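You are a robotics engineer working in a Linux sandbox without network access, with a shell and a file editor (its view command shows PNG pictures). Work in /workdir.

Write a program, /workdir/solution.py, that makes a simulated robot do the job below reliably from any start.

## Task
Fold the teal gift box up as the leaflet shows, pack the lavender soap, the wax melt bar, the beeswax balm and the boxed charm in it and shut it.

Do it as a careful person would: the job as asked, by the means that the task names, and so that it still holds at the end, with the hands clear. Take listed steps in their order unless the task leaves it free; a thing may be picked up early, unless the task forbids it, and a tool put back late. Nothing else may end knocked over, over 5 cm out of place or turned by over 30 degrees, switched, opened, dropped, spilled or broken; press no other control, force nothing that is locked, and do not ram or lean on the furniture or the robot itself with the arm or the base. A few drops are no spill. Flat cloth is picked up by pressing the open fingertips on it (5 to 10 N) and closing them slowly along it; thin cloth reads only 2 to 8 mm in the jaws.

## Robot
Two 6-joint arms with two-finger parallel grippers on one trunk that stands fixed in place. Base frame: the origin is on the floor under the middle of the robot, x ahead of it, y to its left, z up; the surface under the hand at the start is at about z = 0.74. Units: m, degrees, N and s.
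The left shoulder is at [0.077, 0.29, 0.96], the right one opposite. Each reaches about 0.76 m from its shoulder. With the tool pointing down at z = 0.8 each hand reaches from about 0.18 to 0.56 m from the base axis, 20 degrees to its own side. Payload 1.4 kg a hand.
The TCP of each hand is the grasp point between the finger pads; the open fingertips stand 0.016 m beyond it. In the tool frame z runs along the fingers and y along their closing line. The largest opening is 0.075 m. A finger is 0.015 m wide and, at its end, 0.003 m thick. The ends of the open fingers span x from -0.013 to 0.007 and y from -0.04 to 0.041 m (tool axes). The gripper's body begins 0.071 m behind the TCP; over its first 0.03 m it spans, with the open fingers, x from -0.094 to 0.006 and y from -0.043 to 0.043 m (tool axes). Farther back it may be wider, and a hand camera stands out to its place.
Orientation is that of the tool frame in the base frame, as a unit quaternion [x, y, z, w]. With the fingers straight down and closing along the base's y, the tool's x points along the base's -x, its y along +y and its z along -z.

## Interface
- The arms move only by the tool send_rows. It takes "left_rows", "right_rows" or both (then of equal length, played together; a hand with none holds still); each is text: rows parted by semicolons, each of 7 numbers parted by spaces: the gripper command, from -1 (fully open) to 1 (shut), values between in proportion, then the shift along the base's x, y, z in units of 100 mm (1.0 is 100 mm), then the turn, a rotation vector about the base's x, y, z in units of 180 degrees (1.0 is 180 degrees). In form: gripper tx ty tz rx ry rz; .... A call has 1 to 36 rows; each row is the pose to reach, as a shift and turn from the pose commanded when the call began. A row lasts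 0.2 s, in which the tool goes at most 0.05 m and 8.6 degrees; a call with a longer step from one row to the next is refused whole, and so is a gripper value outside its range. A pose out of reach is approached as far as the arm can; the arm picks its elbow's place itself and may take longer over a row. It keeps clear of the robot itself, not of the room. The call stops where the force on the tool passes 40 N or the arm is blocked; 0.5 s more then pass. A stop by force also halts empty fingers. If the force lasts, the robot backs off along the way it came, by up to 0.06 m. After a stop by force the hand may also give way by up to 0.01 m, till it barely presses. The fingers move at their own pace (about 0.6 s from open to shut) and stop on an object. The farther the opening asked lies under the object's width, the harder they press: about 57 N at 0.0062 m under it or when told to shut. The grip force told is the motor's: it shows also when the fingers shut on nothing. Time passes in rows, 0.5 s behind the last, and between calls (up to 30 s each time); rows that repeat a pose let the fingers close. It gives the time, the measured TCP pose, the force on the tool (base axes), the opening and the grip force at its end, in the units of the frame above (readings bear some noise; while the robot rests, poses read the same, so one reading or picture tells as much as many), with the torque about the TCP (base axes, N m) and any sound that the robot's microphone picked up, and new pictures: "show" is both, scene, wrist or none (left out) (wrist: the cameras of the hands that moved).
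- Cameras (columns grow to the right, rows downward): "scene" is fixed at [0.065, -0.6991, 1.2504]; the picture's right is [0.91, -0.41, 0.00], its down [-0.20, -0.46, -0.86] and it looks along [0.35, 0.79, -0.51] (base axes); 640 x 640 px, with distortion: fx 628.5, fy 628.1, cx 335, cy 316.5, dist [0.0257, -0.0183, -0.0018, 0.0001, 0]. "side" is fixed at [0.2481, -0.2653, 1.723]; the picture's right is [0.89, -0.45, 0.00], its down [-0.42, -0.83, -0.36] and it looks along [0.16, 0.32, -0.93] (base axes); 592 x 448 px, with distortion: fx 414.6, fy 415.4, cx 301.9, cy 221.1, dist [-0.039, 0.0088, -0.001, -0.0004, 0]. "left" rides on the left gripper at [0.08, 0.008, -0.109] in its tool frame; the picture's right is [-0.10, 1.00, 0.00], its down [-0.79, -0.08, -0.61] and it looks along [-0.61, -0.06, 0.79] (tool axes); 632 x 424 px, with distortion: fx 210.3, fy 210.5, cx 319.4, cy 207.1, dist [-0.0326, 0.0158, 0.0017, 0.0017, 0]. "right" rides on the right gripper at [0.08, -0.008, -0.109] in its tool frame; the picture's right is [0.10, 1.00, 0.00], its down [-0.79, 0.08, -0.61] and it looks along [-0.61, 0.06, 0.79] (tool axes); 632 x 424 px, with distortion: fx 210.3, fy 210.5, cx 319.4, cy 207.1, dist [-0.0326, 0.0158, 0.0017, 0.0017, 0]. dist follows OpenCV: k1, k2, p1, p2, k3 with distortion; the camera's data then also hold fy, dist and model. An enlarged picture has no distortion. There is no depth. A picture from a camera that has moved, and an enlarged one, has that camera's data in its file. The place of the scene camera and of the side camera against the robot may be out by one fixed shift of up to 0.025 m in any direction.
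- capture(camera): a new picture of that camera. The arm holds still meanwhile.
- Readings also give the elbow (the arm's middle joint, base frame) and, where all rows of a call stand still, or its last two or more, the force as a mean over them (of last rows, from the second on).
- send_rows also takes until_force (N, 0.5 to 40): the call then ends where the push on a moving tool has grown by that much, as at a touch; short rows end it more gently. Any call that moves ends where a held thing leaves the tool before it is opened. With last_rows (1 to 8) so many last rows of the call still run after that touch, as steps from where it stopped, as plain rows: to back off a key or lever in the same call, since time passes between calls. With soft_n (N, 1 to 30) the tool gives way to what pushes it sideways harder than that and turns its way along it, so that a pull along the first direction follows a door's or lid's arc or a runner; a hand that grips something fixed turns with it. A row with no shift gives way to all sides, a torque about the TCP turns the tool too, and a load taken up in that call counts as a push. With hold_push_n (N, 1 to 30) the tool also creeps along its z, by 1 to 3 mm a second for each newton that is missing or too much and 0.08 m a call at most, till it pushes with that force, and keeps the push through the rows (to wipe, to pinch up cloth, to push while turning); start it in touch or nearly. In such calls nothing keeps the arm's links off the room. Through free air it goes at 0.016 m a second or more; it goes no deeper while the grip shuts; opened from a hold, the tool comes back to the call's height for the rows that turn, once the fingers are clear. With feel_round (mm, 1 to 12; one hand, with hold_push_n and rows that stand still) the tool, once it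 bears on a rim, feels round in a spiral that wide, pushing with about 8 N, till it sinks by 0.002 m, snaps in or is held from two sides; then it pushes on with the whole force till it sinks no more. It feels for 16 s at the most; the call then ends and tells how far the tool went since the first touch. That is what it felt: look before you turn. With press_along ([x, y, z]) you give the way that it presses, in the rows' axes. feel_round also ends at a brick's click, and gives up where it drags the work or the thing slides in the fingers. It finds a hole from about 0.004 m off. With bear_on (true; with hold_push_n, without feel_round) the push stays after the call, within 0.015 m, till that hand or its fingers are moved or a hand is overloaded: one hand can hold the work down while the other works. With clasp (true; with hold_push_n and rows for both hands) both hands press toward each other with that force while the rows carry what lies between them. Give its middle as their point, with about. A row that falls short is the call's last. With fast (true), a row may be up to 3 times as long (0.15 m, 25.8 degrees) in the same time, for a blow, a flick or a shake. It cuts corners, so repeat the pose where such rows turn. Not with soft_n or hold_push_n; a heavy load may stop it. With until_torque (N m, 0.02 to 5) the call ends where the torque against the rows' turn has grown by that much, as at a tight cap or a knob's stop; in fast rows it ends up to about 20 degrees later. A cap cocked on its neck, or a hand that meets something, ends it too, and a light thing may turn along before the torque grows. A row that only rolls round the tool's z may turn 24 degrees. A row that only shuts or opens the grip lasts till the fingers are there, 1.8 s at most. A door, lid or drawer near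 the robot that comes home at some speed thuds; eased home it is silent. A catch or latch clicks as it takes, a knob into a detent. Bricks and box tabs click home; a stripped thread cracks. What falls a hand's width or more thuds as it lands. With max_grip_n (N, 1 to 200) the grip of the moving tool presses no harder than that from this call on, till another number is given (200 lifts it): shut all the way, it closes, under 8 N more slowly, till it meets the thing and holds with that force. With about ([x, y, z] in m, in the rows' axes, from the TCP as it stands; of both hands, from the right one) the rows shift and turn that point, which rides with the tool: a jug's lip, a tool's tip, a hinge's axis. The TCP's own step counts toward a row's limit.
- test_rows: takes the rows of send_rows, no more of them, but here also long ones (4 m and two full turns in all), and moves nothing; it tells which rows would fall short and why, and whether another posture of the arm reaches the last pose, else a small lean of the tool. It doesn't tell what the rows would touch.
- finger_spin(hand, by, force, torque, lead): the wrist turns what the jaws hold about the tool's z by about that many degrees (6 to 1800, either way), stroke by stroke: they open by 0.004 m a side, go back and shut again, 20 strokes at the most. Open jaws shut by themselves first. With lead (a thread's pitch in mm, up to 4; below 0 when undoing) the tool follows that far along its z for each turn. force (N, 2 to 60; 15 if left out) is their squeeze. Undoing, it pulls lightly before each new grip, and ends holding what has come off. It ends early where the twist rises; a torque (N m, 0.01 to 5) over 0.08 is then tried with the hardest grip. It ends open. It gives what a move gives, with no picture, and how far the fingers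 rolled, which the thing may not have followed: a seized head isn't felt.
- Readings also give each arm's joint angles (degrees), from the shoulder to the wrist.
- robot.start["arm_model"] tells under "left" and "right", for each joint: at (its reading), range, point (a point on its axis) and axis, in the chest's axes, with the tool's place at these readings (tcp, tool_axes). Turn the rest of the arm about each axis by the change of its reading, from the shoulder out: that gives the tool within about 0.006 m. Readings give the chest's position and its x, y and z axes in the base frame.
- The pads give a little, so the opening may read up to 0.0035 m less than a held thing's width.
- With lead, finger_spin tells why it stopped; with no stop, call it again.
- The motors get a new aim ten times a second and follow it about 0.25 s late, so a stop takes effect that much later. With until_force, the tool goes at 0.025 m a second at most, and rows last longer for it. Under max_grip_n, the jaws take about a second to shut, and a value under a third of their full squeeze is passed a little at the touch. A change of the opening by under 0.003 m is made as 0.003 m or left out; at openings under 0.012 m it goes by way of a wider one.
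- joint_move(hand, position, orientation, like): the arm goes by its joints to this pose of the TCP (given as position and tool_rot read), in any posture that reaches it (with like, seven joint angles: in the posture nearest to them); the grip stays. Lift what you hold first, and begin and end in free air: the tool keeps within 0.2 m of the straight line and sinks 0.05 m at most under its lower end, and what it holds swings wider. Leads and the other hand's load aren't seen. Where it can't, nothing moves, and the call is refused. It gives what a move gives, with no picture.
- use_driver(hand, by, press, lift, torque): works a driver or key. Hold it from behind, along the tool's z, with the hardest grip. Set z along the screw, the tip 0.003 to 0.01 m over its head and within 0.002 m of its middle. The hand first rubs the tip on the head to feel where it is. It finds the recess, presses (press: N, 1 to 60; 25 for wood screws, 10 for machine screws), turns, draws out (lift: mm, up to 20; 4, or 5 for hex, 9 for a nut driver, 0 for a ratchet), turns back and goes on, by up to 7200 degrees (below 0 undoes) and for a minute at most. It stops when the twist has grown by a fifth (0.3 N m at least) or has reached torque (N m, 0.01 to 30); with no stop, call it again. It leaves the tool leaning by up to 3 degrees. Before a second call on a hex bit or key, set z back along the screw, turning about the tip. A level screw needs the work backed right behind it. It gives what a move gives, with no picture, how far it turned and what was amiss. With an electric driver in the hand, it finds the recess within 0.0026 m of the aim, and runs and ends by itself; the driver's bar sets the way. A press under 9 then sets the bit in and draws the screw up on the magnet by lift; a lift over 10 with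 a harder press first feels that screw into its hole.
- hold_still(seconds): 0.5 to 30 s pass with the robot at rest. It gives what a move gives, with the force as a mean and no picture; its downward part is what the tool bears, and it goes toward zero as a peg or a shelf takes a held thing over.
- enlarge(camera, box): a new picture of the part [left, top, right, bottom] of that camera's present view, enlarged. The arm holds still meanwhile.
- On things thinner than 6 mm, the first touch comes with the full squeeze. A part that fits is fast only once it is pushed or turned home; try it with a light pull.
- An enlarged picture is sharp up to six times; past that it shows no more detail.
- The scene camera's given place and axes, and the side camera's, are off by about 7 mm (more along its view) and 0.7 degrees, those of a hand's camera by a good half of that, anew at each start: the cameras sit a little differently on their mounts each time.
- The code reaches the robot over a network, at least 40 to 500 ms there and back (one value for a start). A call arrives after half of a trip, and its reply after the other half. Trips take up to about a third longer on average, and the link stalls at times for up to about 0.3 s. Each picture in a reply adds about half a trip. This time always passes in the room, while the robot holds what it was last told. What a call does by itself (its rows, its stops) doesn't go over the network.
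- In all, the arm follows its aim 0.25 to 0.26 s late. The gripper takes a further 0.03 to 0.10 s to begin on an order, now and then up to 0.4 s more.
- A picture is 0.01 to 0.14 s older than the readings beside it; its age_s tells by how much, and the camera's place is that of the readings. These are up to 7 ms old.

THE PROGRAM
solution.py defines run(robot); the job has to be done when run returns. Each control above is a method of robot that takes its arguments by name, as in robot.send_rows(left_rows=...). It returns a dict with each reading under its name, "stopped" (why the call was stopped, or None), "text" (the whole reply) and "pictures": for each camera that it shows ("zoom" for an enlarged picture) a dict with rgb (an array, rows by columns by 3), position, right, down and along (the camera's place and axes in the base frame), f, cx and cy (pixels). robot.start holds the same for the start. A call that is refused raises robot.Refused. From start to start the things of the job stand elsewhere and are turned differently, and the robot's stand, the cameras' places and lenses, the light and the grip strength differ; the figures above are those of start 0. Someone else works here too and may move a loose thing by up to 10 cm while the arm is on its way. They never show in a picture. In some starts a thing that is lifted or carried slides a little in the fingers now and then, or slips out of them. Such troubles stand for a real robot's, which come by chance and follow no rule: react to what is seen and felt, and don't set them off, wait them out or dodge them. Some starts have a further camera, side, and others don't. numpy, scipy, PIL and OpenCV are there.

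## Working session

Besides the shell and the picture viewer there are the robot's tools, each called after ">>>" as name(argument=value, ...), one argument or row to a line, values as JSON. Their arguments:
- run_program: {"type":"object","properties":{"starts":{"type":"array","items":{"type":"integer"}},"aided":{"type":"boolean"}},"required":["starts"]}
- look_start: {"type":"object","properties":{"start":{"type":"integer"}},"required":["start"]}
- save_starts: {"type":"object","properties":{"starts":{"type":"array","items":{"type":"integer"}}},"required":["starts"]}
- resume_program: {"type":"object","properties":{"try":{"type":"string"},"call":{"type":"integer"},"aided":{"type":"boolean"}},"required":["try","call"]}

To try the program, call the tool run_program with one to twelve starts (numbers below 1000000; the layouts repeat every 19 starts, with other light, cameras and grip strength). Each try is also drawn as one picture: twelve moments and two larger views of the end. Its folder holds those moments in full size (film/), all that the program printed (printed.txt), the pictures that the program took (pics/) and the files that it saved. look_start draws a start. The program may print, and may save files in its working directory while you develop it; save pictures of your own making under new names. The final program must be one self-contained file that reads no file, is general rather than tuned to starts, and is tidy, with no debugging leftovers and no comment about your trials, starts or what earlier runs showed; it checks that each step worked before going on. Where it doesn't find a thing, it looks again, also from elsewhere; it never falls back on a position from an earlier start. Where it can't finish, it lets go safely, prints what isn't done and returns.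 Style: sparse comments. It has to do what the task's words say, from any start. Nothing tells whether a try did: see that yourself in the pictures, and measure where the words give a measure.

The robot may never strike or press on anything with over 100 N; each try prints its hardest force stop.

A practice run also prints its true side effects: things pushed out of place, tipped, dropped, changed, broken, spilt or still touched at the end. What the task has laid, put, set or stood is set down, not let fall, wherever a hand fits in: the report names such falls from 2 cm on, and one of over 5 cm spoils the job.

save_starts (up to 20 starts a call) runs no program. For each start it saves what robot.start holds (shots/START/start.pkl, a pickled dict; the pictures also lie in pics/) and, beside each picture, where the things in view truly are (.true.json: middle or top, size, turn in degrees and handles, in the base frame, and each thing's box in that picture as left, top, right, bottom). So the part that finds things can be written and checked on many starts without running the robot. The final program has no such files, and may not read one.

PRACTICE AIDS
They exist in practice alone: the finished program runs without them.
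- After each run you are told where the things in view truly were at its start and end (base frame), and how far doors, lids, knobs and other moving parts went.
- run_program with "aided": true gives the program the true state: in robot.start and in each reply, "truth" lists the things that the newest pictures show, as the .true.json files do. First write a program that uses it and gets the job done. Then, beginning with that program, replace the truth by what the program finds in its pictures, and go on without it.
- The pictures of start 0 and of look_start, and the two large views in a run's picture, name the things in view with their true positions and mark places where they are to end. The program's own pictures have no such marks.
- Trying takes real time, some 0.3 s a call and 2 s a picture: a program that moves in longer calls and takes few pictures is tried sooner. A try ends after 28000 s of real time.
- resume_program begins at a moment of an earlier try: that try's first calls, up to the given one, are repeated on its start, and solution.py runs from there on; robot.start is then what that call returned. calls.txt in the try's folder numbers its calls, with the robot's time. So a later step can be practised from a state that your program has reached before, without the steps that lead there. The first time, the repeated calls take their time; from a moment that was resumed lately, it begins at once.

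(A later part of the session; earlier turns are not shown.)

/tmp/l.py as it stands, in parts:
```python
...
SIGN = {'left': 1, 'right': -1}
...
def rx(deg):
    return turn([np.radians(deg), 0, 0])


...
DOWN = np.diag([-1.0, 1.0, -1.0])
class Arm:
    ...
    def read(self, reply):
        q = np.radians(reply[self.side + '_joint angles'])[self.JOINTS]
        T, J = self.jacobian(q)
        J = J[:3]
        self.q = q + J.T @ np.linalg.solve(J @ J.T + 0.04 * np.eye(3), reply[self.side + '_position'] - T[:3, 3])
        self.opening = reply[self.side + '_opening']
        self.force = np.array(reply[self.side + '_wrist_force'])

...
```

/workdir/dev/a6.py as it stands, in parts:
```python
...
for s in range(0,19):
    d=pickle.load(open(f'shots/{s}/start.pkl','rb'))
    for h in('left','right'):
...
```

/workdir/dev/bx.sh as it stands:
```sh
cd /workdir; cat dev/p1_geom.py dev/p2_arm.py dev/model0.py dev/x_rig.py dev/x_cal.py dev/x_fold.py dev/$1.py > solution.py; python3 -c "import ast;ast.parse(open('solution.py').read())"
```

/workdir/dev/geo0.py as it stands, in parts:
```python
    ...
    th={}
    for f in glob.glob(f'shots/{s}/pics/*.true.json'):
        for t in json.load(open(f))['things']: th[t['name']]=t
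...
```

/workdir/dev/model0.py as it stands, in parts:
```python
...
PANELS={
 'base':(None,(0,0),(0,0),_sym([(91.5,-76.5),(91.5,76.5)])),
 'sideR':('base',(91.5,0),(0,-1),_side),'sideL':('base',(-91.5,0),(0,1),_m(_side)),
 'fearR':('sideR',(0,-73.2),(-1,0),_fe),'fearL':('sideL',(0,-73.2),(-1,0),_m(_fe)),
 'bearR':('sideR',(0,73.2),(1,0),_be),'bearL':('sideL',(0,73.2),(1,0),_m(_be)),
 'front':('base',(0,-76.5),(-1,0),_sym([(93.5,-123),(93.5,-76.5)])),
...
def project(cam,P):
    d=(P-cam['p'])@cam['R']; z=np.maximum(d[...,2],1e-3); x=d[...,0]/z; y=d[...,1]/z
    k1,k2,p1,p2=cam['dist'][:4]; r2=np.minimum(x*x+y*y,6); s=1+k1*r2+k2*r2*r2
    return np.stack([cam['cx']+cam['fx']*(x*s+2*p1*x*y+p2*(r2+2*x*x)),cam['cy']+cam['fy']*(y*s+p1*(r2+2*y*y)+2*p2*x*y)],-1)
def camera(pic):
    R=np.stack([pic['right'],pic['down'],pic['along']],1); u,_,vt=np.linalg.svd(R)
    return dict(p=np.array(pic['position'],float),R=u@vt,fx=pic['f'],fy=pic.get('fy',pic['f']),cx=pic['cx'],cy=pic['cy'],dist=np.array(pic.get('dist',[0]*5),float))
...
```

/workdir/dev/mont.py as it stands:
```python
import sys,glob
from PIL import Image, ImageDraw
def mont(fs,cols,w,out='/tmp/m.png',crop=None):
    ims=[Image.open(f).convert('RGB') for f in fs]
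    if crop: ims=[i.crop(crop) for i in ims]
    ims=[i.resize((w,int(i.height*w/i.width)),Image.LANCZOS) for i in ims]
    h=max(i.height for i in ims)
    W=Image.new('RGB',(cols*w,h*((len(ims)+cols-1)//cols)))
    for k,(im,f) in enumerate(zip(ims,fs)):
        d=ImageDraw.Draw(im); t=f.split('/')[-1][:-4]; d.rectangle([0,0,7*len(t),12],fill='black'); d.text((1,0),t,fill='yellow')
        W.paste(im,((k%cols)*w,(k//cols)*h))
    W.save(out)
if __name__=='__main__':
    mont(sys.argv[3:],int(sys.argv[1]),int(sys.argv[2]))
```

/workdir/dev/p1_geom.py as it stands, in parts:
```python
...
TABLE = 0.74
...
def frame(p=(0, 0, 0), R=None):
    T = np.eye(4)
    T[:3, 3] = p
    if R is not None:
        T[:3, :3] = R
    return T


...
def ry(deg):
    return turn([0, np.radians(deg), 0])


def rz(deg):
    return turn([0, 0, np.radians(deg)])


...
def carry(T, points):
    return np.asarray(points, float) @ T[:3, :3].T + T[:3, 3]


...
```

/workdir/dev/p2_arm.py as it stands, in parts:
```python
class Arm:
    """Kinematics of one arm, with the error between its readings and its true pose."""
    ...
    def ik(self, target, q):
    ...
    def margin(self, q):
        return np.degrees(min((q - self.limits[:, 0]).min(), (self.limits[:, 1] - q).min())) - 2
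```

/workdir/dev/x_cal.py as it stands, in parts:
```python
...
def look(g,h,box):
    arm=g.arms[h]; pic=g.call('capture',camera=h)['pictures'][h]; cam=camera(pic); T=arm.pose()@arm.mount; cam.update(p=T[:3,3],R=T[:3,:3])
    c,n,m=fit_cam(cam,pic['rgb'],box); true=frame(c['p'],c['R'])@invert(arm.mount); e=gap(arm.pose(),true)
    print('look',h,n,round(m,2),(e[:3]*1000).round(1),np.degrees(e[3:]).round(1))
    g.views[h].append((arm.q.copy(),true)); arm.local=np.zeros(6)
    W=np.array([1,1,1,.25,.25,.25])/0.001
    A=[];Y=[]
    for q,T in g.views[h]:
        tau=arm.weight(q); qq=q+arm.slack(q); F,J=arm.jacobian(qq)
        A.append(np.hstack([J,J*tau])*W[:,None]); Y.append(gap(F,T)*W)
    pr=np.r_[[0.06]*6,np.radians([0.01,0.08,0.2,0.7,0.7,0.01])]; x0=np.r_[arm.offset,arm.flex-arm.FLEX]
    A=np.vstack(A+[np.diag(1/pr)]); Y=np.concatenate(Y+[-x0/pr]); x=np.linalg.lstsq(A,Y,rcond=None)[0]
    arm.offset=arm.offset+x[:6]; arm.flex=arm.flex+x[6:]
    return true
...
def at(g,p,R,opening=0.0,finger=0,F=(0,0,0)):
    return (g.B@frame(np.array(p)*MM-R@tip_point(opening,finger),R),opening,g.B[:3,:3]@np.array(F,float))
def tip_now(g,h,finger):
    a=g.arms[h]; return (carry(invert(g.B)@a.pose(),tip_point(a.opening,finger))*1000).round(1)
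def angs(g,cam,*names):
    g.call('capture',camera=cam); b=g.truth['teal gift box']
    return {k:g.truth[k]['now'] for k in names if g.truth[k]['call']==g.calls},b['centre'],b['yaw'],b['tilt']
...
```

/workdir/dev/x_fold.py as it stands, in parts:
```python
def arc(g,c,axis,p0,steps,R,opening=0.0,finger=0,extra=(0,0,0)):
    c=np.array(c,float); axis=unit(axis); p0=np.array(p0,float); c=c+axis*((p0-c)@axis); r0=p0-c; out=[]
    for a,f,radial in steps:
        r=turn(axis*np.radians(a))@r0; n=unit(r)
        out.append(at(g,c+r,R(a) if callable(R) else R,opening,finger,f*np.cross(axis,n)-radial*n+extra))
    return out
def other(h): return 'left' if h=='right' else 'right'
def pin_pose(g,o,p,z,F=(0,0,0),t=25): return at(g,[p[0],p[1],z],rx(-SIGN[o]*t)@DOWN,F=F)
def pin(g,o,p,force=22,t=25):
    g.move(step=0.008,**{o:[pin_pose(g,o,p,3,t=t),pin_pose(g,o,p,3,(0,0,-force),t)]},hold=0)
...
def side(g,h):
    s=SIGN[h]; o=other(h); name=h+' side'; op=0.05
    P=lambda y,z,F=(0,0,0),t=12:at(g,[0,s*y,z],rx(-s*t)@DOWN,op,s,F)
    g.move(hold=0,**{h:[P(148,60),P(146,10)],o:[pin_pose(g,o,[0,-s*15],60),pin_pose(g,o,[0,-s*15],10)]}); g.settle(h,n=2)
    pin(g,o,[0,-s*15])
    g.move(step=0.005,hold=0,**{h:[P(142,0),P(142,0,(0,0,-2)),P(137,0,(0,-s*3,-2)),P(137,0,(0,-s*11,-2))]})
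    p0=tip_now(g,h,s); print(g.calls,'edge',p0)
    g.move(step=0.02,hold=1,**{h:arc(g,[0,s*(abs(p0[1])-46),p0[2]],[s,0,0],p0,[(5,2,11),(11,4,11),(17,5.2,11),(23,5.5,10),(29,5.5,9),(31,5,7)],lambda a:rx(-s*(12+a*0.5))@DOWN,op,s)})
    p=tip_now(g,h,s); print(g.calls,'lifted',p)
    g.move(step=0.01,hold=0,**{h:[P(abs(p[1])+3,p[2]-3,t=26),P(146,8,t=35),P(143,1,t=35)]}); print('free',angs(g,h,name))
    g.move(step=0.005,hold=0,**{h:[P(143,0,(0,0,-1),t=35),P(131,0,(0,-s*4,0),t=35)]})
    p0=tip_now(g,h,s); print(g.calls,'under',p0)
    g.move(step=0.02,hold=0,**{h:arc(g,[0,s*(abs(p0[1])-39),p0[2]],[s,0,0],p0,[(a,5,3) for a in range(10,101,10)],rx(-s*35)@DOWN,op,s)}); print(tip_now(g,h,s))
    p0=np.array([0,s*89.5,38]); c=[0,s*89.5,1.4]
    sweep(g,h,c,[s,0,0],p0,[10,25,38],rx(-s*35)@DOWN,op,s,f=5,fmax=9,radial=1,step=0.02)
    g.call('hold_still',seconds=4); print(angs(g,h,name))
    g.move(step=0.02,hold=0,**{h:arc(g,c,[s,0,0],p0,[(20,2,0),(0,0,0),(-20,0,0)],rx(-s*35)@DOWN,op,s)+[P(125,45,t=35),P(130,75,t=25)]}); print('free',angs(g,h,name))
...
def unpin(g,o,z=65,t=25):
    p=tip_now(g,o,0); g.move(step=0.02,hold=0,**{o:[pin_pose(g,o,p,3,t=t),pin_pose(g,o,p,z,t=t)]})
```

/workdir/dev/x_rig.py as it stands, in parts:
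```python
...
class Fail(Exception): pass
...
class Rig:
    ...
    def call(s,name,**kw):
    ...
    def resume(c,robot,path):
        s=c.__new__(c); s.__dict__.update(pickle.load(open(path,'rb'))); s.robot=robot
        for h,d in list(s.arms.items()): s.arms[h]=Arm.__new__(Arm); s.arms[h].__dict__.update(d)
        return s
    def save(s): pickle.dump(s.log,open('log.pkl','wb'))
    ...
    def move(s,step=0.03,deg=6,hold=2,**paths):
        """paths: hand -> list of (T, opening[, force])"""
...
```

>>> resume_program(
  try="007_start6",
  call=17,
  aided=true,
)

```text
start 6: the program ran to its end; ended at 100 s after 49 calls; force stops 0; side effects: gw box is still touched; picture: runs/020_start6/film.png
truly, at the start (base frame, m): teal gift box middle [0.386, -0.015, 0.741], turned -100.0 degrees; lavender soap middle [0.34, 0.211, 0.749], turned -44.0 degrees; teal gift box inside top [0.388, -0.015, 0.743], turned -100.0 degrees; wax melt bar middle [0.445, 0.23, 0.748], turned -3.0 degrees; beeswax balm middle [0.358, -0.214, 0.749], turned -13.0 degrees; boxed charm middle [0.567, -0.224, 0.748], turned -34.0 degrees; teal gift box right front ear middle [0.267, -0.11, 0.741], turned to -0.0 degrees (shut 90.0, open 0.0); teal gift box left front ear middle [0.305, 0.115, 0.741], turned to -0.0 degrees (shut 90.0, open 0.0); teal gift box right side middle [0.367, -0.127, 0.741], turned to 0.0 degrees (shut 90.0, open 0.0); teal gift box left side middle [0.406, 0.098, 0.741], turned to 0.0 degrees (shut 90.0, open 0.0); teal gift box front wall middle [0.288, 0.002, 0.741], turned to -0.0 degrees (shut 90.0, open 0.0); teal gift box wall top middle [0.263, 0.006, 0.741], turned to -0.0 degrees (shut 90.0, open 0.0); teal gift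 box inner wall middle [0.238, 0.011, 0.741], turned to -0.0 degrees (shut 90.0, open 0.0); teal gift box right back ear middle [0.464, -0.144, 0.741], turned to 0.0 degrees (shut 90.0, open 0.0); teal gift box left back ear middle [0.503, 0.081, 0.741], turned to 0.0 degrees (shut 90.0, open 0.0); teal gift box back wall middle [0.484, -0.032, 0.741], turned to -0.0 degrees (shut 90.0, open 0.0)
truly, at the end (base frame, m): teal gift box middle [0.387, -0.014, 0.741], turned -100.0 degrees; lavender soap middle [0.34, 0.211, 0.749], turned -44.0 degrees; teal gift box inside top [0.389, -0.014, 0.743], turned -100.0 degrees; wax melt bar middle [0.445, 0.23, 0.748], turned -3.0 degrees; beeswax balm middle [0.358, -0.214, 0.749], turned -13.0 degrees; boxed charm middle [0.567, -0.224, 0.748], turned -34.0 degrees; teal gift box right side middle [0.368, -0.126, 0.742], turned to 1.2 degrees (shut 90.0, open 0.0); teal gift box left side middle [0.406, 0.099, 0.741], turned to 0.0 degrees (shut 90.0, open 0.0); teal gift box right front ear middle [0.268, -0.109, 0.742], turned to 0.0 degrees (shut 90.0, open 0.0); teal gift box back wall middle [0.485, -0.03, 0.741], turned to 0.0 degrees (shut 90.0, open 0.0); teal gift box front wall middle [0.289, 0.003, 0.741], turned to -0.0 degrees (shut 90.0, open 0.0); teal gift box right back ear middle [0.465, -0.142, 0.742], turned to 0.0 degrees (shut 90.0, open 0.0); teal gift box wall top middle [0.264, 0.008, 0.742], turned to -0.0 degrees (shut 90.0, open 0.0); teal gift box left back ear middle [0.504, 0.082, 0.741], turned to 0.0 degrees (shut 90.0, open 0.0); teal gift box left front ear middle [0.306, 0.116, 0.742], turned to -0.0 degrees (shut 90.0, open 0.0); teal gift box inner wall middle [0.239, 0.012, 0.742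], turned to -0.0 degrees (shut 90.0, open 0.0)
truly, parts that move: teal gift box right front ear turns from 90 (shut) to 0 (open) degrees: -0 at the start, -0 to -0 on the way, 0 at the end; teal gift box left front ear turns from 90 (shut) to 0 (open) degrees: -0 at the start, -0 to -0 on the way, -0 at the end; teal gift box right side turns from 90 (shut) to 0 (open) degrees: 0 at the start, 0 to 6.8 on the way, 1.2 at the end; teal gift box left side turns from 90 (shut) to 0 (open) degrees: 0 at the start, 0 to 0 on the way, 0 at the end; teal gift box front wall turns from 90 (shut) to 0 (open) degrees: -0 at the start, -0 to -0 on the way, -0 at the end; teal gift box wall top turns from 90 (shut) to 0 (open) degrees: -0 at the start, -0 to -0 on the way, -0 at the end; teal gift box inner wall turns from 90 (shut) to 0 (open) degrees: -0 at the start, -0 to -0 on the way, -0 at the end; teal gift box right back ear turns from 90 (shut) to 0 (open) degrees: 0 at the start, 0 to 0 on the way, 0 at the end
checkpoint pinned call 19
== 12 0.075 11 0.02 edge [  -2.  -133.3    1.1] [ -3.3 -12.3   4.1]
[  -1.5 -132.7    3.6] [ -0.4 -11.7  -2.3] {'right side': 3.5} [0.386, -0.015, 0.741] slip -0.3
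[  -1.2 -132.3    5.2] [  0.4 -11.6  -3.3] {'right side': 4.4} [0.386, -0.015, 0.741] slip 0.6
== 12 0.05 11 0.02 edge [  -3.  -133.4    1.2] [ -1.9 -10.1   5.2]
[  -2.6 -132.3    5.8] [ -0.1 -11.7  -3.5] {'right side': 6.2} [0.386, -0.015, 0.741] slip -0.3
[  -2.6 -132.2    6.5] [  1.2 -11.8  -3.1] {'right side': 6.8} [0.387, -0.015, 0.741] slip -0.1
== 12 0.05 16 0.02 edge [  -2.  -132.     1.5] [ -4.6 -14.6   3.7]
[  -1.6 -131.     3.8] [ -0.2 -16.2  -2.9] {'right side': 3.5} [0.387, -0.015, 0.741] slip -0.5
[  -1.5 -130.4    5.1] [ -0.  -15.3  -3.1] {'right side': 4.3} [0.387, -0.014, 0.741] slip 0.2
== 12 0.05 11 0.002 edge [  -2.  -132.9    1.5] [ -4.  -10.8   3.3]
[  -1.7 -131.7    5.7] [ -0.3 -11.   -3.2] {'right side': 5.4} [0.387, -0.014, 0.741] slip -0.1
[  -1.5 -131.6    6.2] [  0.3 -12.1  -3.9] {'right side': 6.1} [0.387, -0.014, 0.741] slip -0.2
== 5 0.075 11 0.02 edge [  -0.7 -132.3    0.7] [ -3.3 -10.9   3.8]
[  -0.3 -131.2    4. ] [  0.6 -10.9  -3.5] {'right side': 5.6} [0.387, -0.014, 0.741] slip -1.2
[  -0.2 -131.1    5.5] [  1.8 -10.9  -2.6] {'right side': 6.3} [0.387, -0.014, 0.741] slip -0.2
== 20 0.075 11 0.02 edge [  -0.2 -132.7    1.6] [ -3.1 -10.4   3.2]
[  -0.  -131.6    6.1] [ -1.1 -11.1  -2.6] {'right side': 5.7} [0.387, -0.014, 0.741] slip -0.0
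[   0.1 -131.4    7.1] [  0.6 -11.5  -2.8] {'right side': 6.5} [0.387, -0.014, 0.741] slip 0.3
== 5 0.075 16 0.02 edge [  -1.2 -130.6    0.8] [ -2.2 -15.4   4.4]
[  -0.8 -129.4    3. ] [ -0.1 -16.6  -1.9] {'right side': 2.7} [0.387, -0.014, 0.741] slip 0.0
```

```bash
cd /workdir; cat > dev/e8.py <<'EOF'

def run(robot):
    g=Rig.resume(robot,'/workdir/runs/020_start6/pinned.pkl')
    try:
        for h,t,N in (('right',12,16),('left',22,13)):
            s=SIGN[h]; o=other(h); name=h+' side'; op=0.05
            P=lambda y,z,F=(0,0,0):at(g,[0,s*y,z],rx(-s*t)@DOWN,op,s,F)
            if h=='left':
                unpin(g,'left'); g.move(hold=0,**{h:[P(148,60),P(146,10)],o:[pin_pose(g,o,[0,-s*15],60),pin_pose(g,o,[0,-s*15],10)]}); pin(g,o,[0,-s*15],28)
            g.move(step=0.01,hold=0,**{h:[P(146,10)]})
            g.move(step=0.005,hold=0,**{h:[P(142,0),P(142,0,(0,0,-2)),P(137,0,(0,-s*3,-2)),P(137,0,(0,-s*N,-2))]})
            p0=tip_now(g,h,s); print('==',t,op,N,'edge',p0,(g.B[:3,:3].T@g.arms[h].force).round(1))
            for a,f in ((9,3),(14,4),(18,4.5),(22,5),(26,5),(30,5),(35,5),(40,5)):
                g.move(step=0.02,hold=0,**{h:arc(g,[0,s*(abs(p0[1])-46),p0[2]],[s,0,0],p0,[(a,f,N)],rx(-s*t)@DOWN,op,s)})
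                a=angs(g,h,name); p=tip_now(g,h,s); slip=p[2]-p0[2]-45.8*np.sin(np.radians(a[0][name])); print(p,(g.B[:3,:3].T@g.arms[h].force).round(1),a[0],a[1],'slip',round(slip,1))
                if slip>8: break
                g.call('enlarge',camera=h,box=[225,145,415,272])
            g.move(step=0.02,hold=0,**{h:[P(abs(p[1]),p[2]+1),P(146,30)]})
    finally: g.save()
EOF
sh dev/bx.sh e8
```

```text
(no output)
```

>>> resume_program(
  try="020_start6",
  call=19,
  aided=true,
)

```text
start 6: the program ran to its end; ended at 70 s after 53 calls; force stops 0; side effects: gw box is still touched; picture: runs/021_start6/film.png
truly, at the start (base frame, m): teal gift box middle [0.386, -0.015, 0.741], turned -100.0 degrees; lavender soap middle [0.34, 0.211, 0.749], turned -44.0 degrees; teal gift box inside top [0.388, -0.015, 0.743], turned -100.0 degrees; wax melt bar middle [0.445, 0.23, 0.748], turned -3.0 degrees; beeswax balm middle [0.358, -0.214, 0.749], turned -13.0 degrees; boxed charm middle [0.567, -0.224, 0.748], turned -34.0 degrees; teal gift box right front ear middle [0.267, -0.11, 0.741], turned to -0.0 degrees (shut 90.0, open 0.0); teal gift box left front ear middle [0.305, 0.115, 0.741], turned to -0.0 degrees (shut 90.0, open 0.0); teal gift box right side middle [0.367, -0.127, 0.741], turned to 0.0 degrees (shut 90.0, open 0.0); teal gift box left side middle [0.406, 0.098, 0.741], turned to 0.0 degrees (shut 90.0, open 0.0); teal gift box front wall middle [0.288, 0.002, 0.741], turned to -0.0 degrees (shut 90.0, open 0.0); teal gift box wall top middle [0.263, 0.006, 0.741], turned to -0.0 degrees (shut 90.0, open 0.0); teal gift box inner wall middle [0.238, 0.011, 0.741], turned to -0.0 degrees (shut 90.0, open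 0.0); teal gift box right back ear middle [0.464, -0.144, 0.741], turned to 0.0 degrees (shut 90.0, open 0.0); teal gift box left back ear middle [0.503, 0.081, 0.741], turned to 0.0 degrees (shut 90.0, open 0.0); teal gift box back wall middle [0.484, -0.032, 0.741], turned to -0.0 degrees (shut 90.0, open 0.0)
truly, at the end (base frame, m): teal gift box middle [0.387, -0.014, 0.741], turned -100.0 degrees; lavender soap middle [0.34, 0.211, 0.749], turned -44.0 degrees; teal gift box inside top [0.388, -0.014, 0.743], turned -100.0 degrees; wax melt bar middle [0.445, 0.23, 0.748], turned -3.0 degrees; beeswax balm middle [0.358, -0.214, 0.749], turned -13.0 degrees; boxed charm middle [0.567, -0.224, 0.748], turned -34.0 degrees; teal gift box left side middle [0.406, 0.098, 0.742], turned to 0.1 degrees (shut 90.0, open 0.0); teal gift box right side middle [0.367, -0.127, 0.743], turned to 3.1 degrees (shut 90.0, open 0.0); teal gift box front wall middle [0.289, 0.003, 0.742], turned to 0.0 degrees (shut 90.0, open 0.0); teal gift box back wall middle [0.485, -0.031, 0.741], turned to 0.0 degrees (shut 90.0, open 0.0); teal gift box left back ear middle [0.503, 0.081, 0.742], turned to 0.1 degrees (shut 90.0, open 0.0); teal gift box left front ear middle [0.306, 0.116, 0.742], turned to 0.0 degrees (shut 90.0, open 0.0); teal gift box wall top middle [0.263, 0.007, 0.742], turned to -0.0 degrees (shut 90.0, open 0.0); teal gift box right front ear middle [0.267, -0.109, 0.743], turned to 0.0 degrees (shut 90.0, open 0.0); teal gift box right back ear middle [0.464, -0.143, 0.743], turned to 0.0 degrees (shut 90.0, open 0.0); teal gift box inner wall middle [0.238, 0.012, 0.742], turned to -0.0 degrees (shut 90.0, open 0.0)
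truly, parts that move: teal gift box right front ear turns from 90 (shut) to 0 (open) degrees: -0 at the start, -0 to -0 on the way, 0 at the end; teal gift box left front ear turns from 90 (shut) to 0 (open) degrees: -0 at the start, -0 to -0 on the way, 0 at the end; teal gift box right side turns from 90 (shut) to 0 (open) degrees: 0 at the start, 0 to 17.9 on the way, 3.1 at the end; teal gift box left side turns from 90 (shut) to 0 (open) degrees: 0 at the start, 0 to 14.8 on the way, 0.1 at the end; teal gift box front wall turns from 90 (shut) to 0 (open) degrees: -0 at the start, -0 to -0 on the way, 0 at the end; teal gift box wall top turns from 90 (shut) to 0 (open) degrees: -0 at the start, -0 to -0 on the way, -0 at the end; teal gift box inner wall turns from 90 (shut) to 0 (open) degrees: -0 at the start, -0 to -0 on the way, -0 at the end; teal gift box right back ear turns from 90 (shut) to 0 (open) degrees: 0 at the start, 0 to 0 on the way, 0 at the end
== 12 0.05 16 edge [  -0.1 -132.     1.5] [ -2.8 -15.3   4.2]
[   0.4 -131.1    4.1] [ -1.1 -16.2  -4.3] {'right side': 2.7} [0.386, -0.015, 0.741] slip 0.4
[   0.4 -131.     6.4] [ -1.2 -16.   -3.4] {'right side': 6.5} [0.386, -0.015, 0.741] slip -0.3
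[   0.4 -130.4    8.3] [ -1.  -16.6  -3.5] {'right side': 8.6} [0.386, -0.015, 0.741] slip -0.0
[   0.4 -130.    10.4] [  0.  -16.3  -3.1] {'right side': 11.2} [0.386, -0.014, 0.741] slip 0.0
[   0.2 -129.7   11.3] [  0.2 -17.3  -4.1] {'right side': 12.1} [0.387, -0.014, 0.741] slip 0.2
[   0.2 -129.5   12.5] [  0.3 -15.4  -2.2] {'right side': 14.0} [0.387, -0.014, 0.741] slip -0.1
[   0.2 -129.4   13. ] [  0.1 -15.9  -2.8] {'right side': 14.4} [0.387, -0.014, 0.741] slip 0.1
[   0.2 -128.8   14.6] [ -0.7 -16.   -3.1] {'right side': 17.6} [0.387, -0.014, 0.741] slip -0.7
== 22 0.05 13 edge [ -0.5 133.9   3.2] [-0.4 12.9  7.2]
[ -0.3 133.3   4.9] [ 1.4 12.1 -2.1] {'left side': 3.9} [0.387, -0.014, 0.741] slip -1.4
[ -0.5 132.9   9.1] [ 1.1 12.5 -3.2] {'left side': 7.3} [0.387, -0.014, 0.741] slip 0.1
[ -0.5 132.7  10.7] [ 1.1 13.6 -2.9] {'left side': 9.6} [0.387, -0.014, 0.741] slip -0.1
[ -0.5 132.5  11.3] [-0.1 14.5 -3.5] {'left side': 10.5} [0.387, -0.014, 0.741] slip -0.2
[ -0.6 132.   13.2] [ 1.5 14.1 -3.7] {'left side': 12.5} [0.387, -0.014, 0.741] slip 0.1
[ -0.3 131.9  13.4] [ 0.3 14.6 -2.9] {'left side': 12.6} [0.387, -0.014, 0.741] slip 0.2
[ -0.2 131.7  14.6] [-1.  13.2 -2.8] {'left side': 0.1} [0.387, -0.014, 0.741] slip 11.3
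```

```bash
cd /workdir; ls runs/021_start6/pics/*.png | tr '\n' ' '; python3 dev/mont.py 3 520 $(ls runs/021_start6/pics/*zoom.png | sed -n '1p;8p;9p;14p') $(ls runs/021_start6/pics/*left.png | tail -2)
```

```text
runs/021_start6/pics/031_right.png runs/021_start6/pics/032_zoom.png runs/021_start6/pics/034_right.png runs/021_start6/pics/035_zoom.png runs/021_start6/pics/037_right.png runs/021_start6/pics/038_zoom.png runs/021_start6/pics/040_right.png runs/021_start6/pics/041_zoom.png runs/021_start6/pics/044_right.png runs/021_start6/pics/045_zoom.png runs/021_start6/pics/047_right.png runs/021_start6/pics/048_zoom.png runs/021_start6/pics/050_right.png runs/021_start6/pics/051_zoom.png runs/021_start6/pics/053_right.png runs/021_start6/pics/054_zoom.png runs/021_start6/pics/065_left.png runs/021_start6/pics/066_zoom.png runs/021_start6/pics/068_left.png runs/021_start6/pics/069_zoom.png runs/021_start6/pics/071_left.png runs/021_start6/pics/072_zoom.png runs/021_start6/pics/074_left.png runs/021_start6/pics/075_zoom.png runs/021_start6/pics/078_left.png runs/021_start6/pics/079_zoom.png runs/021_start6/pics/081_left.png runs/021_start6/pics/082_zoom.png runs/021_start6/pics/084_left.png 
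```

View /tmp/m.png

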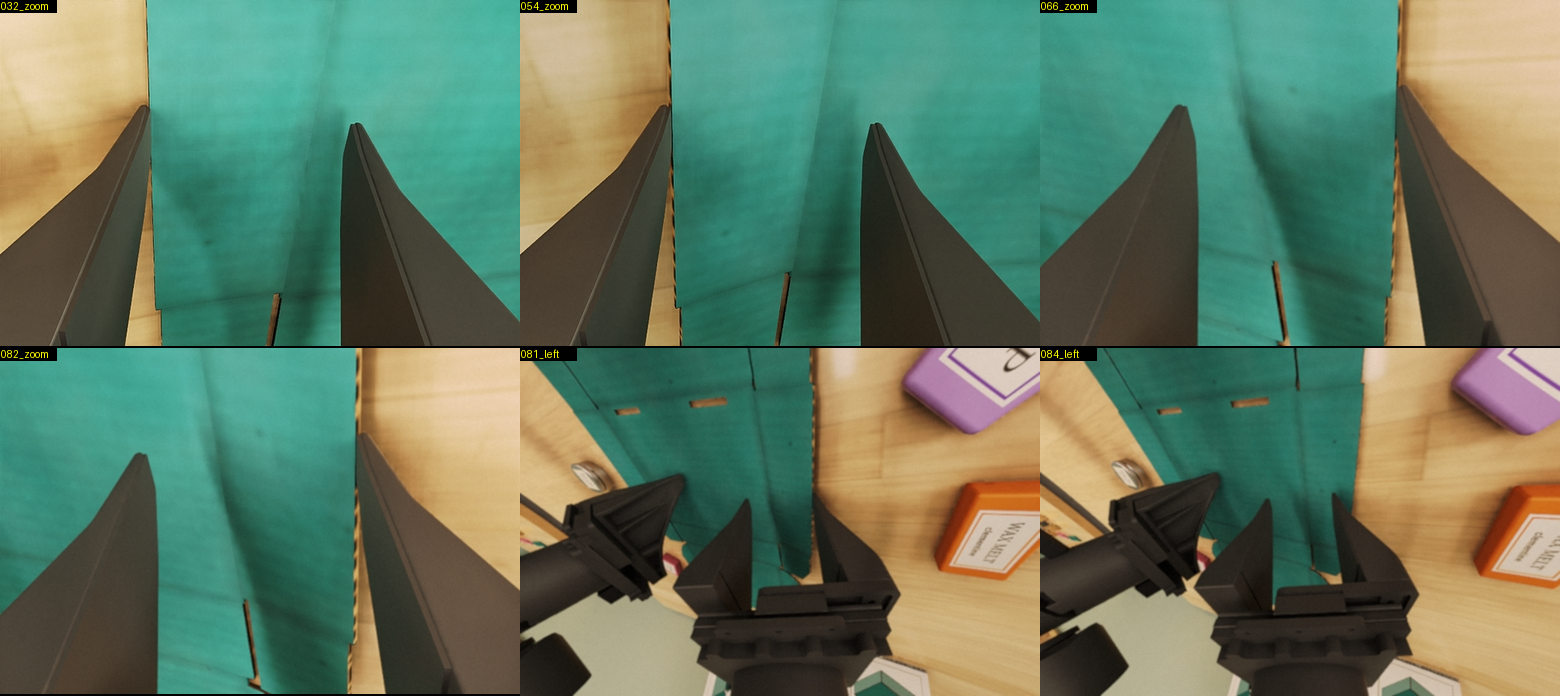

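```bash
cd /workdir; python3 - <<'EOF'
s=open('dev/x_fold.py').read()
a=s.index("    pin(g,o,[0,-s*15])\n"); b=s.index("    g.move(step=0.005,hold=0,**{h:[P(143,0,(0,0,-1),t=35)")
s=s[:a]+'''    pin(g,o,[0,-s*15],28)
    g.move(step=0.005,hold=0,**{h:[P(142,0),P(142,0,(0,0,-2)),P(137,0,(0,-s*3,-2)),P(137,0,(0,-s*16,-2))]})
    p0=tip_now(g,h,s); print(g.calls,'edge',p0)
    g.move(step=0.02,hold=0,**{h:arc(g,[0,s*(abs(p0[1])-46),p0[2]],[s,0,0],p0,[(2,2,16),(5,4,16),(9,6,16),(14,7.5,16),(19,8,15),(24,8,14),(28,8,13)],rx(-s*12)@DOWN,op,s)})
    p=tip_now(g,h,s); print(g.calls,'lifted',p,angs(g,h,name))
    g.move(step=0.01,hold=0,**{h:[P(abs(p[1])+3,p[2]-3),P(146,8,t=35),P(143,1,t=35)]}); print('free',angs(g,h,name))
    if g.truth[name]['now']<2: raise Fail('flat')
'''+s[b:]
s=s.replace("print('free',angs(g,h,name))\ndef ear","print('free',angs(g,h,name))\n    if g.truth[name]['now']<60: raise Fail('low')\ndef ear")
open('dev/x_fold.py','w').write(s)
EOF
sh dev/bx.sh e7
```

```text
(no output)
```

>>> resume_program(
  try="007_start6",
  call=17,
  aided=true,
)

```text
start 6: the program crashed; ended at 101 s after 43 calls; force stops 0; side effects: gw box is still touched; picture: runs/022_start6/film.png
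truly, at the start (base frame, m): teal gift box middle [0.386, -0.015, 0.741], turned -100.0 degrees; lavender soap middle [0.34, 0.211, 0.749], turned -44.0 degrees; teal gift box inside top [0.388, -0.015, 0.743], turned -100.0 degrees; wax melt bar middle [0.445, 0.23, 0.748], turned -3.0 degrees; beeswax balm middle [0.358, -0.214, 0.749], turned -13.0 degrees; boxed charm middle [0.567, -0.224, 0.748], turned -34.0 degrees; teal gift box right front ear middle [0.267, -0.11, 0.741], turned to -0.0 degrees (shut 90.0, open 0.0); teal gift box left front ear middle [0.305, 0.115, 0.741], turned to -0.0 degrees (shut 90.0, open 0.0); teal gift box right side middle [0.367, -0.127, 0.741], turned to 0.0 degrees (shut 90.0, open 0.0); teal gift box left side middle [0.406, 0.098, 0.741], turned to 0.0 degrees (shut 90.0, open 0.0); teal gift box front wall middle [0.288, 0.002, 0.741], turned to -0.0 degrees (shut 90.0, open 0.0); teal gift box wall top middle [0.263, 0.006, 0.741], turned to -0.0 degrees (shut 90.0, open 0.0); teal gift box inner wall middle [0.238, 0.011, 0.741], turned to -0.0 degrees (shut 90.0, open 0.0); teal gift box right back ear middle [0.464, -0.144, 0.741], turned to 0.0 degrees (shut 90.0, open 0.0); teal gift box left back ear middle [0.503, 0.081, 0.741], turned to 0.0 degrees (shut 90.0, open 0.0); teal gift box back wall middle [0.484, -0.032, 0.741], turned to -0.0 degrees (shut 90.0, open 0.0)
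truly, at the end (base frame, m): teal gift box middle [0.387, -0.015, 0.741], turned -100.0 degrees; lavender soap middle [0.34, 0.211, 0.749], turned -44.0 degrees; teal gift box inside top [0.388, -0.015, 0.743], turned -100.0 degrees; wax melt bar middle [0.445, 0.23, 0.748], turned -3.0 degrees; beeswax balm middle [0.358, -0.214, 0.749], turned -13.0 degrees; boxed charm middle [0.567, -0.224, 0.748], turned -34.0 degrees; teal gift box left front ear middle [0.303, 0.095, 0.764], turned to 3.5 degrees (shut 90.0, open 0.0); teal gift box right side middle [0.37, -0.11, 0.764], turned to 77.3 degrees (shut 90.0, open 0.0); teal gift box front wall middle [0.289, 0.002, 0.742], turned to 0.1 degrees (shut 90.0, open 0.0); teal gift box back wall middle [0.485, -0.032, 0.741], turned to 0.0 degrees (shut 90.0, open 0.0); teal gift box left side middle [0.403, 0.079, 0.764], turned to 79.9 degrees (shut 90.0, open 0.0); teal gift box wall top middle [0.263, 0.006, 0.742], turned to -0.3 degrees (shut 90.0, open 0.0); teal gift box right front ear middle [0.27, -0.093, 0.763], turned to -0.9 degrees (shut 90.0, open 0.0); teal gift box right back ear middle [0.467, -0.127, 0.763], turned to -0.9 degrees (shut 90.0, open 0.0); teal gift box inner wall middle [0.238, 0.011, 0.742], turned to 0.3 degrees (shut 90.0, open 0.0); teal gift box left back ear middle [0.5, 0.062, 0.764], turned to -0.9 degrees (shut 90.0, open 0.0)
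truly, parts that move: teal gift box right front ear turns from 90 (shut) to 0 (open) degrees: -0 at the start, -0.9 to -0 on the way, -0.9 at the end; teal gift box left front ear turns from 90 (shut) to 0 (open) degrees: -0 at the start, -7.5 to 16.3 on the way, 3.5 at the end; teal gift box right side turns from 90 (shut) to 0 (open) degrees: 0 at the start, 0 to 134.6 on the way, 77.3 at the end; teal gift box left side turns from 90 (shut) to 0 (open) degrees: 0 at the start, 0 to 138 on the way, 79.9 at the end; teal gift box front wall turns from 90 (shut) to 0 (open) degrees: -0 at the start, -0 to 0.1 on the way, 0.1 at the end; teal gift box wall top turns from 90 (shut) to 0 (open) degrees: -0 at the start, -0.3 to -0 on the way, -0.3 at the end; teal gift box inner wall turns from 90 (shut) to 0 (open) degrees: -0 at the start, -0 to 0.3 on the way, 0.3 at the end; teal gift box right back ear turns from 90 (shut) to 0 (open) degrees: 0 at the start, -0.9 to 0 on the way, -0.9 at the end
22 edge [  -0.2 -131.9    1.7]
23 lifted [  -0.4 -124.7   26. ] ({'right side': 37.2}, [0.386, -0.015, 0.741], -100.0, 0)
free ({'right side': 17.3}, [0.386, -0.015, 0.741], -100.0, 0)
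27 under [   2.9 -125.7    2.9]
[  1.7 -98.   27.8]
29   cmd 25 is 10.3 r 27.3 f 5 [  1.6 -84.6  28.3] [-1.7 -6.7  2.9] 
30   cmd 38 is 37.5 r 27.1 f 7.1 [  1.9 -73.   22.9] [-2.3 -6.7  2.6] 
({'right side': 134.6}, [0.386, -0.015, 0.741], -100.0, 0)
free ({'right side': 77.4}, [0.386, -0.015, 0.741], -100.0, 0)
40 edge [ -0.9 132.2   2.7]
41 lifted [ -1.  125.5  26.8] ({'left side': 38.4}, [0.386, -0.015, 0.741], -100.0, 0)
free ({'left side': 34.6}, [0.386, -0.015, 0.741], -100.0, 0)
45 under [ -3.4 117.4   5.6]
[-4.2 96.2 22.9]
47   cmd 25 is -13.7 r 22.3 f 5 [-3.8 94.8 23.1] [-4.9  8.1  3.4] 
48   cmd 38 is 32.5 r 25.5 f 8.7 [-4.4 75.8 22.9] [-3.9  8.4  0.8] 
49   cmd 38 is 40.1 r 30.1 f 9.0 [-3.9 70.1 24.4] [-6.1  8.   6.5] 
({'left side': 138.0}, [0.387, -0.015, 0.741], -100.0, 0)
free ({'left side': 79.9}, [0.387, -0.015, 0.741], -100.0, 0)
checkpoint sides call 53
[-105.9   87.9   34.2]
56   cmd 138 is 148.7 r 15.2 f 2 [-60.2  88.9  31.8] [-5.2  3.2  1.2] 
({'left front ear': 4.1, 'left side': 107.5}, [0.387, -0.015, 0.741], -100.0, 0)
free ({'left front ear': 3.5, 'left side': 80.0}, [0.387, -0.015, 0.741], -100.0, 0)
Traceback (most recent call last):
  File "solution.py", line 468, in run
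    ear(g,'left',-1); ear(g,'left',1); unpin(g,'right')
                      ~~~^^^^^^^^^^^^
  File "solution.py", line 455, in ear
    g.move(hold=0,**{h:[at(g,start+[0,0,35],R),at(g,start,R)]})
    ~~~~~~^^^^^^^^^^^^^^^^^^^^^^^^^^^^^^^^^^^^^^^^^^^^^^^^^^^^^
  File "solution.py", line 311, in move
    if q is None: raise Fail(f'{h} out of reach {w[0][:3,3]} from {np.degrees(s.goal[h])}')
                  ^^^^^^^^^^^^^^^^^^^^^^^^^^^^^^^^^^^^^^^^^^^^^^^^^^^^^^^^^^^^^^^^^^^^^^^^^
<run_path>.Fail: left out of reach [0.5103 0.0807 0.8188] from [21.0446 66.0381 40.8681 74.3782 76.347  13.0572]
```

```bash
cd /workdir; cat > dev/r1.py <<'EOF'
import pickle
exec(open('dev/p1_geom.py').read()); exec(open('dev/p2_arm.py').read())
st=pickle.load(open('shots/6/start.pkl','rb'))
a=Arm('right',st); a.flex*=0
print(np.degrees(a.limits).round().tolist()); print(a.points.round(3), a.axes.round(2), a.home.round(3))
seed=np.radians([20,50,60,60,90,20])
for z in (0.745,0.78,0.83,0.93):
  print('z',z)
  for y in (0.2,0.1,0,-0.1,-0.2,-0.3):
    row=[]
    for x in (0.2,0.25,0.3,0.35,0.4,0.45,0.5,0.55,0.6,0.65,0.7):
        ok=[]
        for t in range(-90,91,5):
            R=ry(-t)@DOWN; T=frame(np.array([x,y,z])-R@[0,0,0.016],R)
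            q=a.ik(T,seed)
            if q is not None and a.margin(q)>3: ok.append(t)
        row.append('%4d..%-3d'%(min(ok),max(ok)) if ok else '    --   ')
    print('%5.2f'%y,' '.join(row))
EOF
python3 dev/r1.py
```

```text
[[-148.0, 173.0], [-88.0, 118.0], [2.0, 175.0], [-88.0, 88.0], [2.0, 178.0], [-118.0, 118.0]]
[[ 0.06  -0.3    0.919]
 [ 0.078 -0.29   0.96 ]
 [ 0.125 -0.264  1.218]
 [ 0.344 -0.143  1.245]
 [ 0.379 -0.124  1.171]
 [ 0.345 -0.143  1.135]] [[ 0.    0.    1.  ]
 [-0.48  0.88  0.  ]
 [-0.48  0.88  0.  ]
 [-0.48  0.88  0.  ]
 [-0.88 -0.48 -0.  ]
 [-0.    0.01 -1.  ]] [[-1.    -0.009 -0.003  0.3  ]
 [-0.009  1.     0.014 -0.141]
 [ 0.003  0.014 -1.     1.004]
 [ 0.     0.     0.     1.   ]]
z 0.745
 0.20    0..80    15..80    25..85    35..90    40..90    50..90    65..90    80..80      --        --        --   
 0.10  -35..75   -25..80   -15..85     0..85    10..85    20..90    30..90    40..90    55..90    70..90      --   
 0.00  -50..75   -40..80   -30..80   -20..80   -10..80     0..80    10..85    25..85    35..90    45..90    60..90 
-0.10  -60..70   -50..80   -40..70   -30..70   -20..70   -10..70     0..75    10..80    20..85    35..90    45..90 
-0.20  -65..25   -55..30   -45..45   -35..55   -25..60   -15..65    -5..70     5..75    15..80    25..85    40..90 
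-0.30  -65..10   -55..25   -45..35   -35..45   -25..55   -20..60   -10..65     0..70    15..75    25..85    35..90 
z 0.78
 0.20    5..80    15..80    25..85    35..90    45..90    55..90    60..90    75..90      --        --        --   
 0.10  -30..75   -20..80   -10..85     0..85    10..90    20..90    30..90    40..90    55..90    65..90      --   
 0.00  -45..75   -35..80   -25..85   -20..80   -10..80     0..80    15..85    25..90    35..90    45..90    60..90 
-0.10  -55..70   -45..80   -35..75   -25..70   -20..70   -10..75     0..75    10..80    25..85    35..90    45..90 
-0.20  -60..30   -50..35   -40..45   -30..55   -25..65   -15..70    -5..70     5..75    15..80    25..85    40..90 
-0.30  -65..15   -50..25   -40..35   -35..45   -25..60   -15..65    -5..70     5..75    15..80    25..85    35..90 
z 0.83
 0.20   15..75    20..80    30..85    40..90    45..90    55..90    65..90    75..90      --        --        --   
 0.10  -25..75   -15..80    -5..90     5..90    15..90    25..90    35..90    45..90    55..90    65..90      --   
 0.00  -40..75   -30..80   -20..85   -15..85    -5..85     5..85    15..85    25..90    35..90    45..90    60..90 
-0.10  -50..70   -40..80   -30..80   -20..75   -15..75    -5..80     5..80    15..85    25..90    35..90    45..90 
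-0.20  -55..65   -45..45   -35..50   -25..60   -20..70   -10..75     0..75    10..80    20..85    30..90    40..90 
-0.30  -55..30   -45..35   -35..45   -25..50   -20..65   -10..70    -5..75     5..80    15..85    25..90    40..90 
z 0.93
 0.20     --      50..80    50..85    55..90    60..90    65..90    70..90    80..90      --        --        --   
 0.10    0..75     5..80    15..90    20..90    25..90    35..90    45..90    50..90    60..90    70..90    90..90 
 0.00  -20..75   -10..80    -5..90     5..90    10..90    15..90    25..90    35..90    45..90    55..90    65..90 
-0.10  -25..70   -15..80   -10..85    -5..85     0..85     5..90    15..90    25..90    35..90    45..90    55..90 
-0.20  -25..65   -20..75   -15..70   -10..75    -5..80     0..85    10..90    15..90    25..90    35..90    45..90 
-0.30  -20..50   -20..60   -15..65   -10..70    -5..75     0..85     5..85    15..90    25..90    35..90    45..90 
```

```bash
cd /workdir; cat > dev/r2.py <<'EOF'
import pickle,json,glob
exec(open('dev/p1_geom.py').read()); exec(open('dev/model0.py').read())
ims=[]
X,Y=np.meshgrid(np.arange(1.0,0.0,-0.0035),np.arange(0.7,-0.7,-0.0035),indexing='ij')
P=np.stack([X,Y,X*0+TABLE],-1)
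px=lambda p:(int((0.7-p[1])/0.0035),int((1.0-p[0])/0.0035))
for s in range(19):
    st=pickle.load(open(f'shots/{s}/start.pkl','rb')); pic=st['pictures']['side']
    q=project(camera(pic),P).astype('f4'); im=cv2.remap(pic['rgb'],q[...,0],q[...,1],cv2.INTER_LINEAR)
    T={}
    for f in glob.glob(f'shots/{s}/pics/*.true.json'):
        d=json.load(open(f)); d=d if isinstance(d,list) else d.get('things',d)
        for t in d: T[t['name']]=t
    b=T['teal gift box']; B=frame([*b['centre'][:2],0],rz(b['yaw']))
    for p in PANELS.values(): cv2.polylines(im,[np.array([px(carry(B,[u/1000,v/1000,0])) for u,v in p[3]])],True,(0,255,255),1)
    for k,t in T.items():
        if 'teal' not in k and 'centre' in t: cv2.circle(im,px(t['centre']),10,(255,0,0),1)
    for x in (0.2,0.4,0.6,0.8):
        for y in np.arange(-0.6,0.61,0.2): cv2.drawMarker(im,px((x,y)),(0,0,255),cv2.MARKER_CROSS,5)
    cv2.putText(im,str(s),(3,20),0,0.7,(255,255,0),2); ims.append(im)
ims.append(ims[0]*0)
cv2.imwrite('/tmp/m.png',np.vstack([np.hstack(ims[i:i+4]) for i in range(0,20,4)])[...,::-1])
EOF
python3 dev/r2.py
```

```text
(no output)
```

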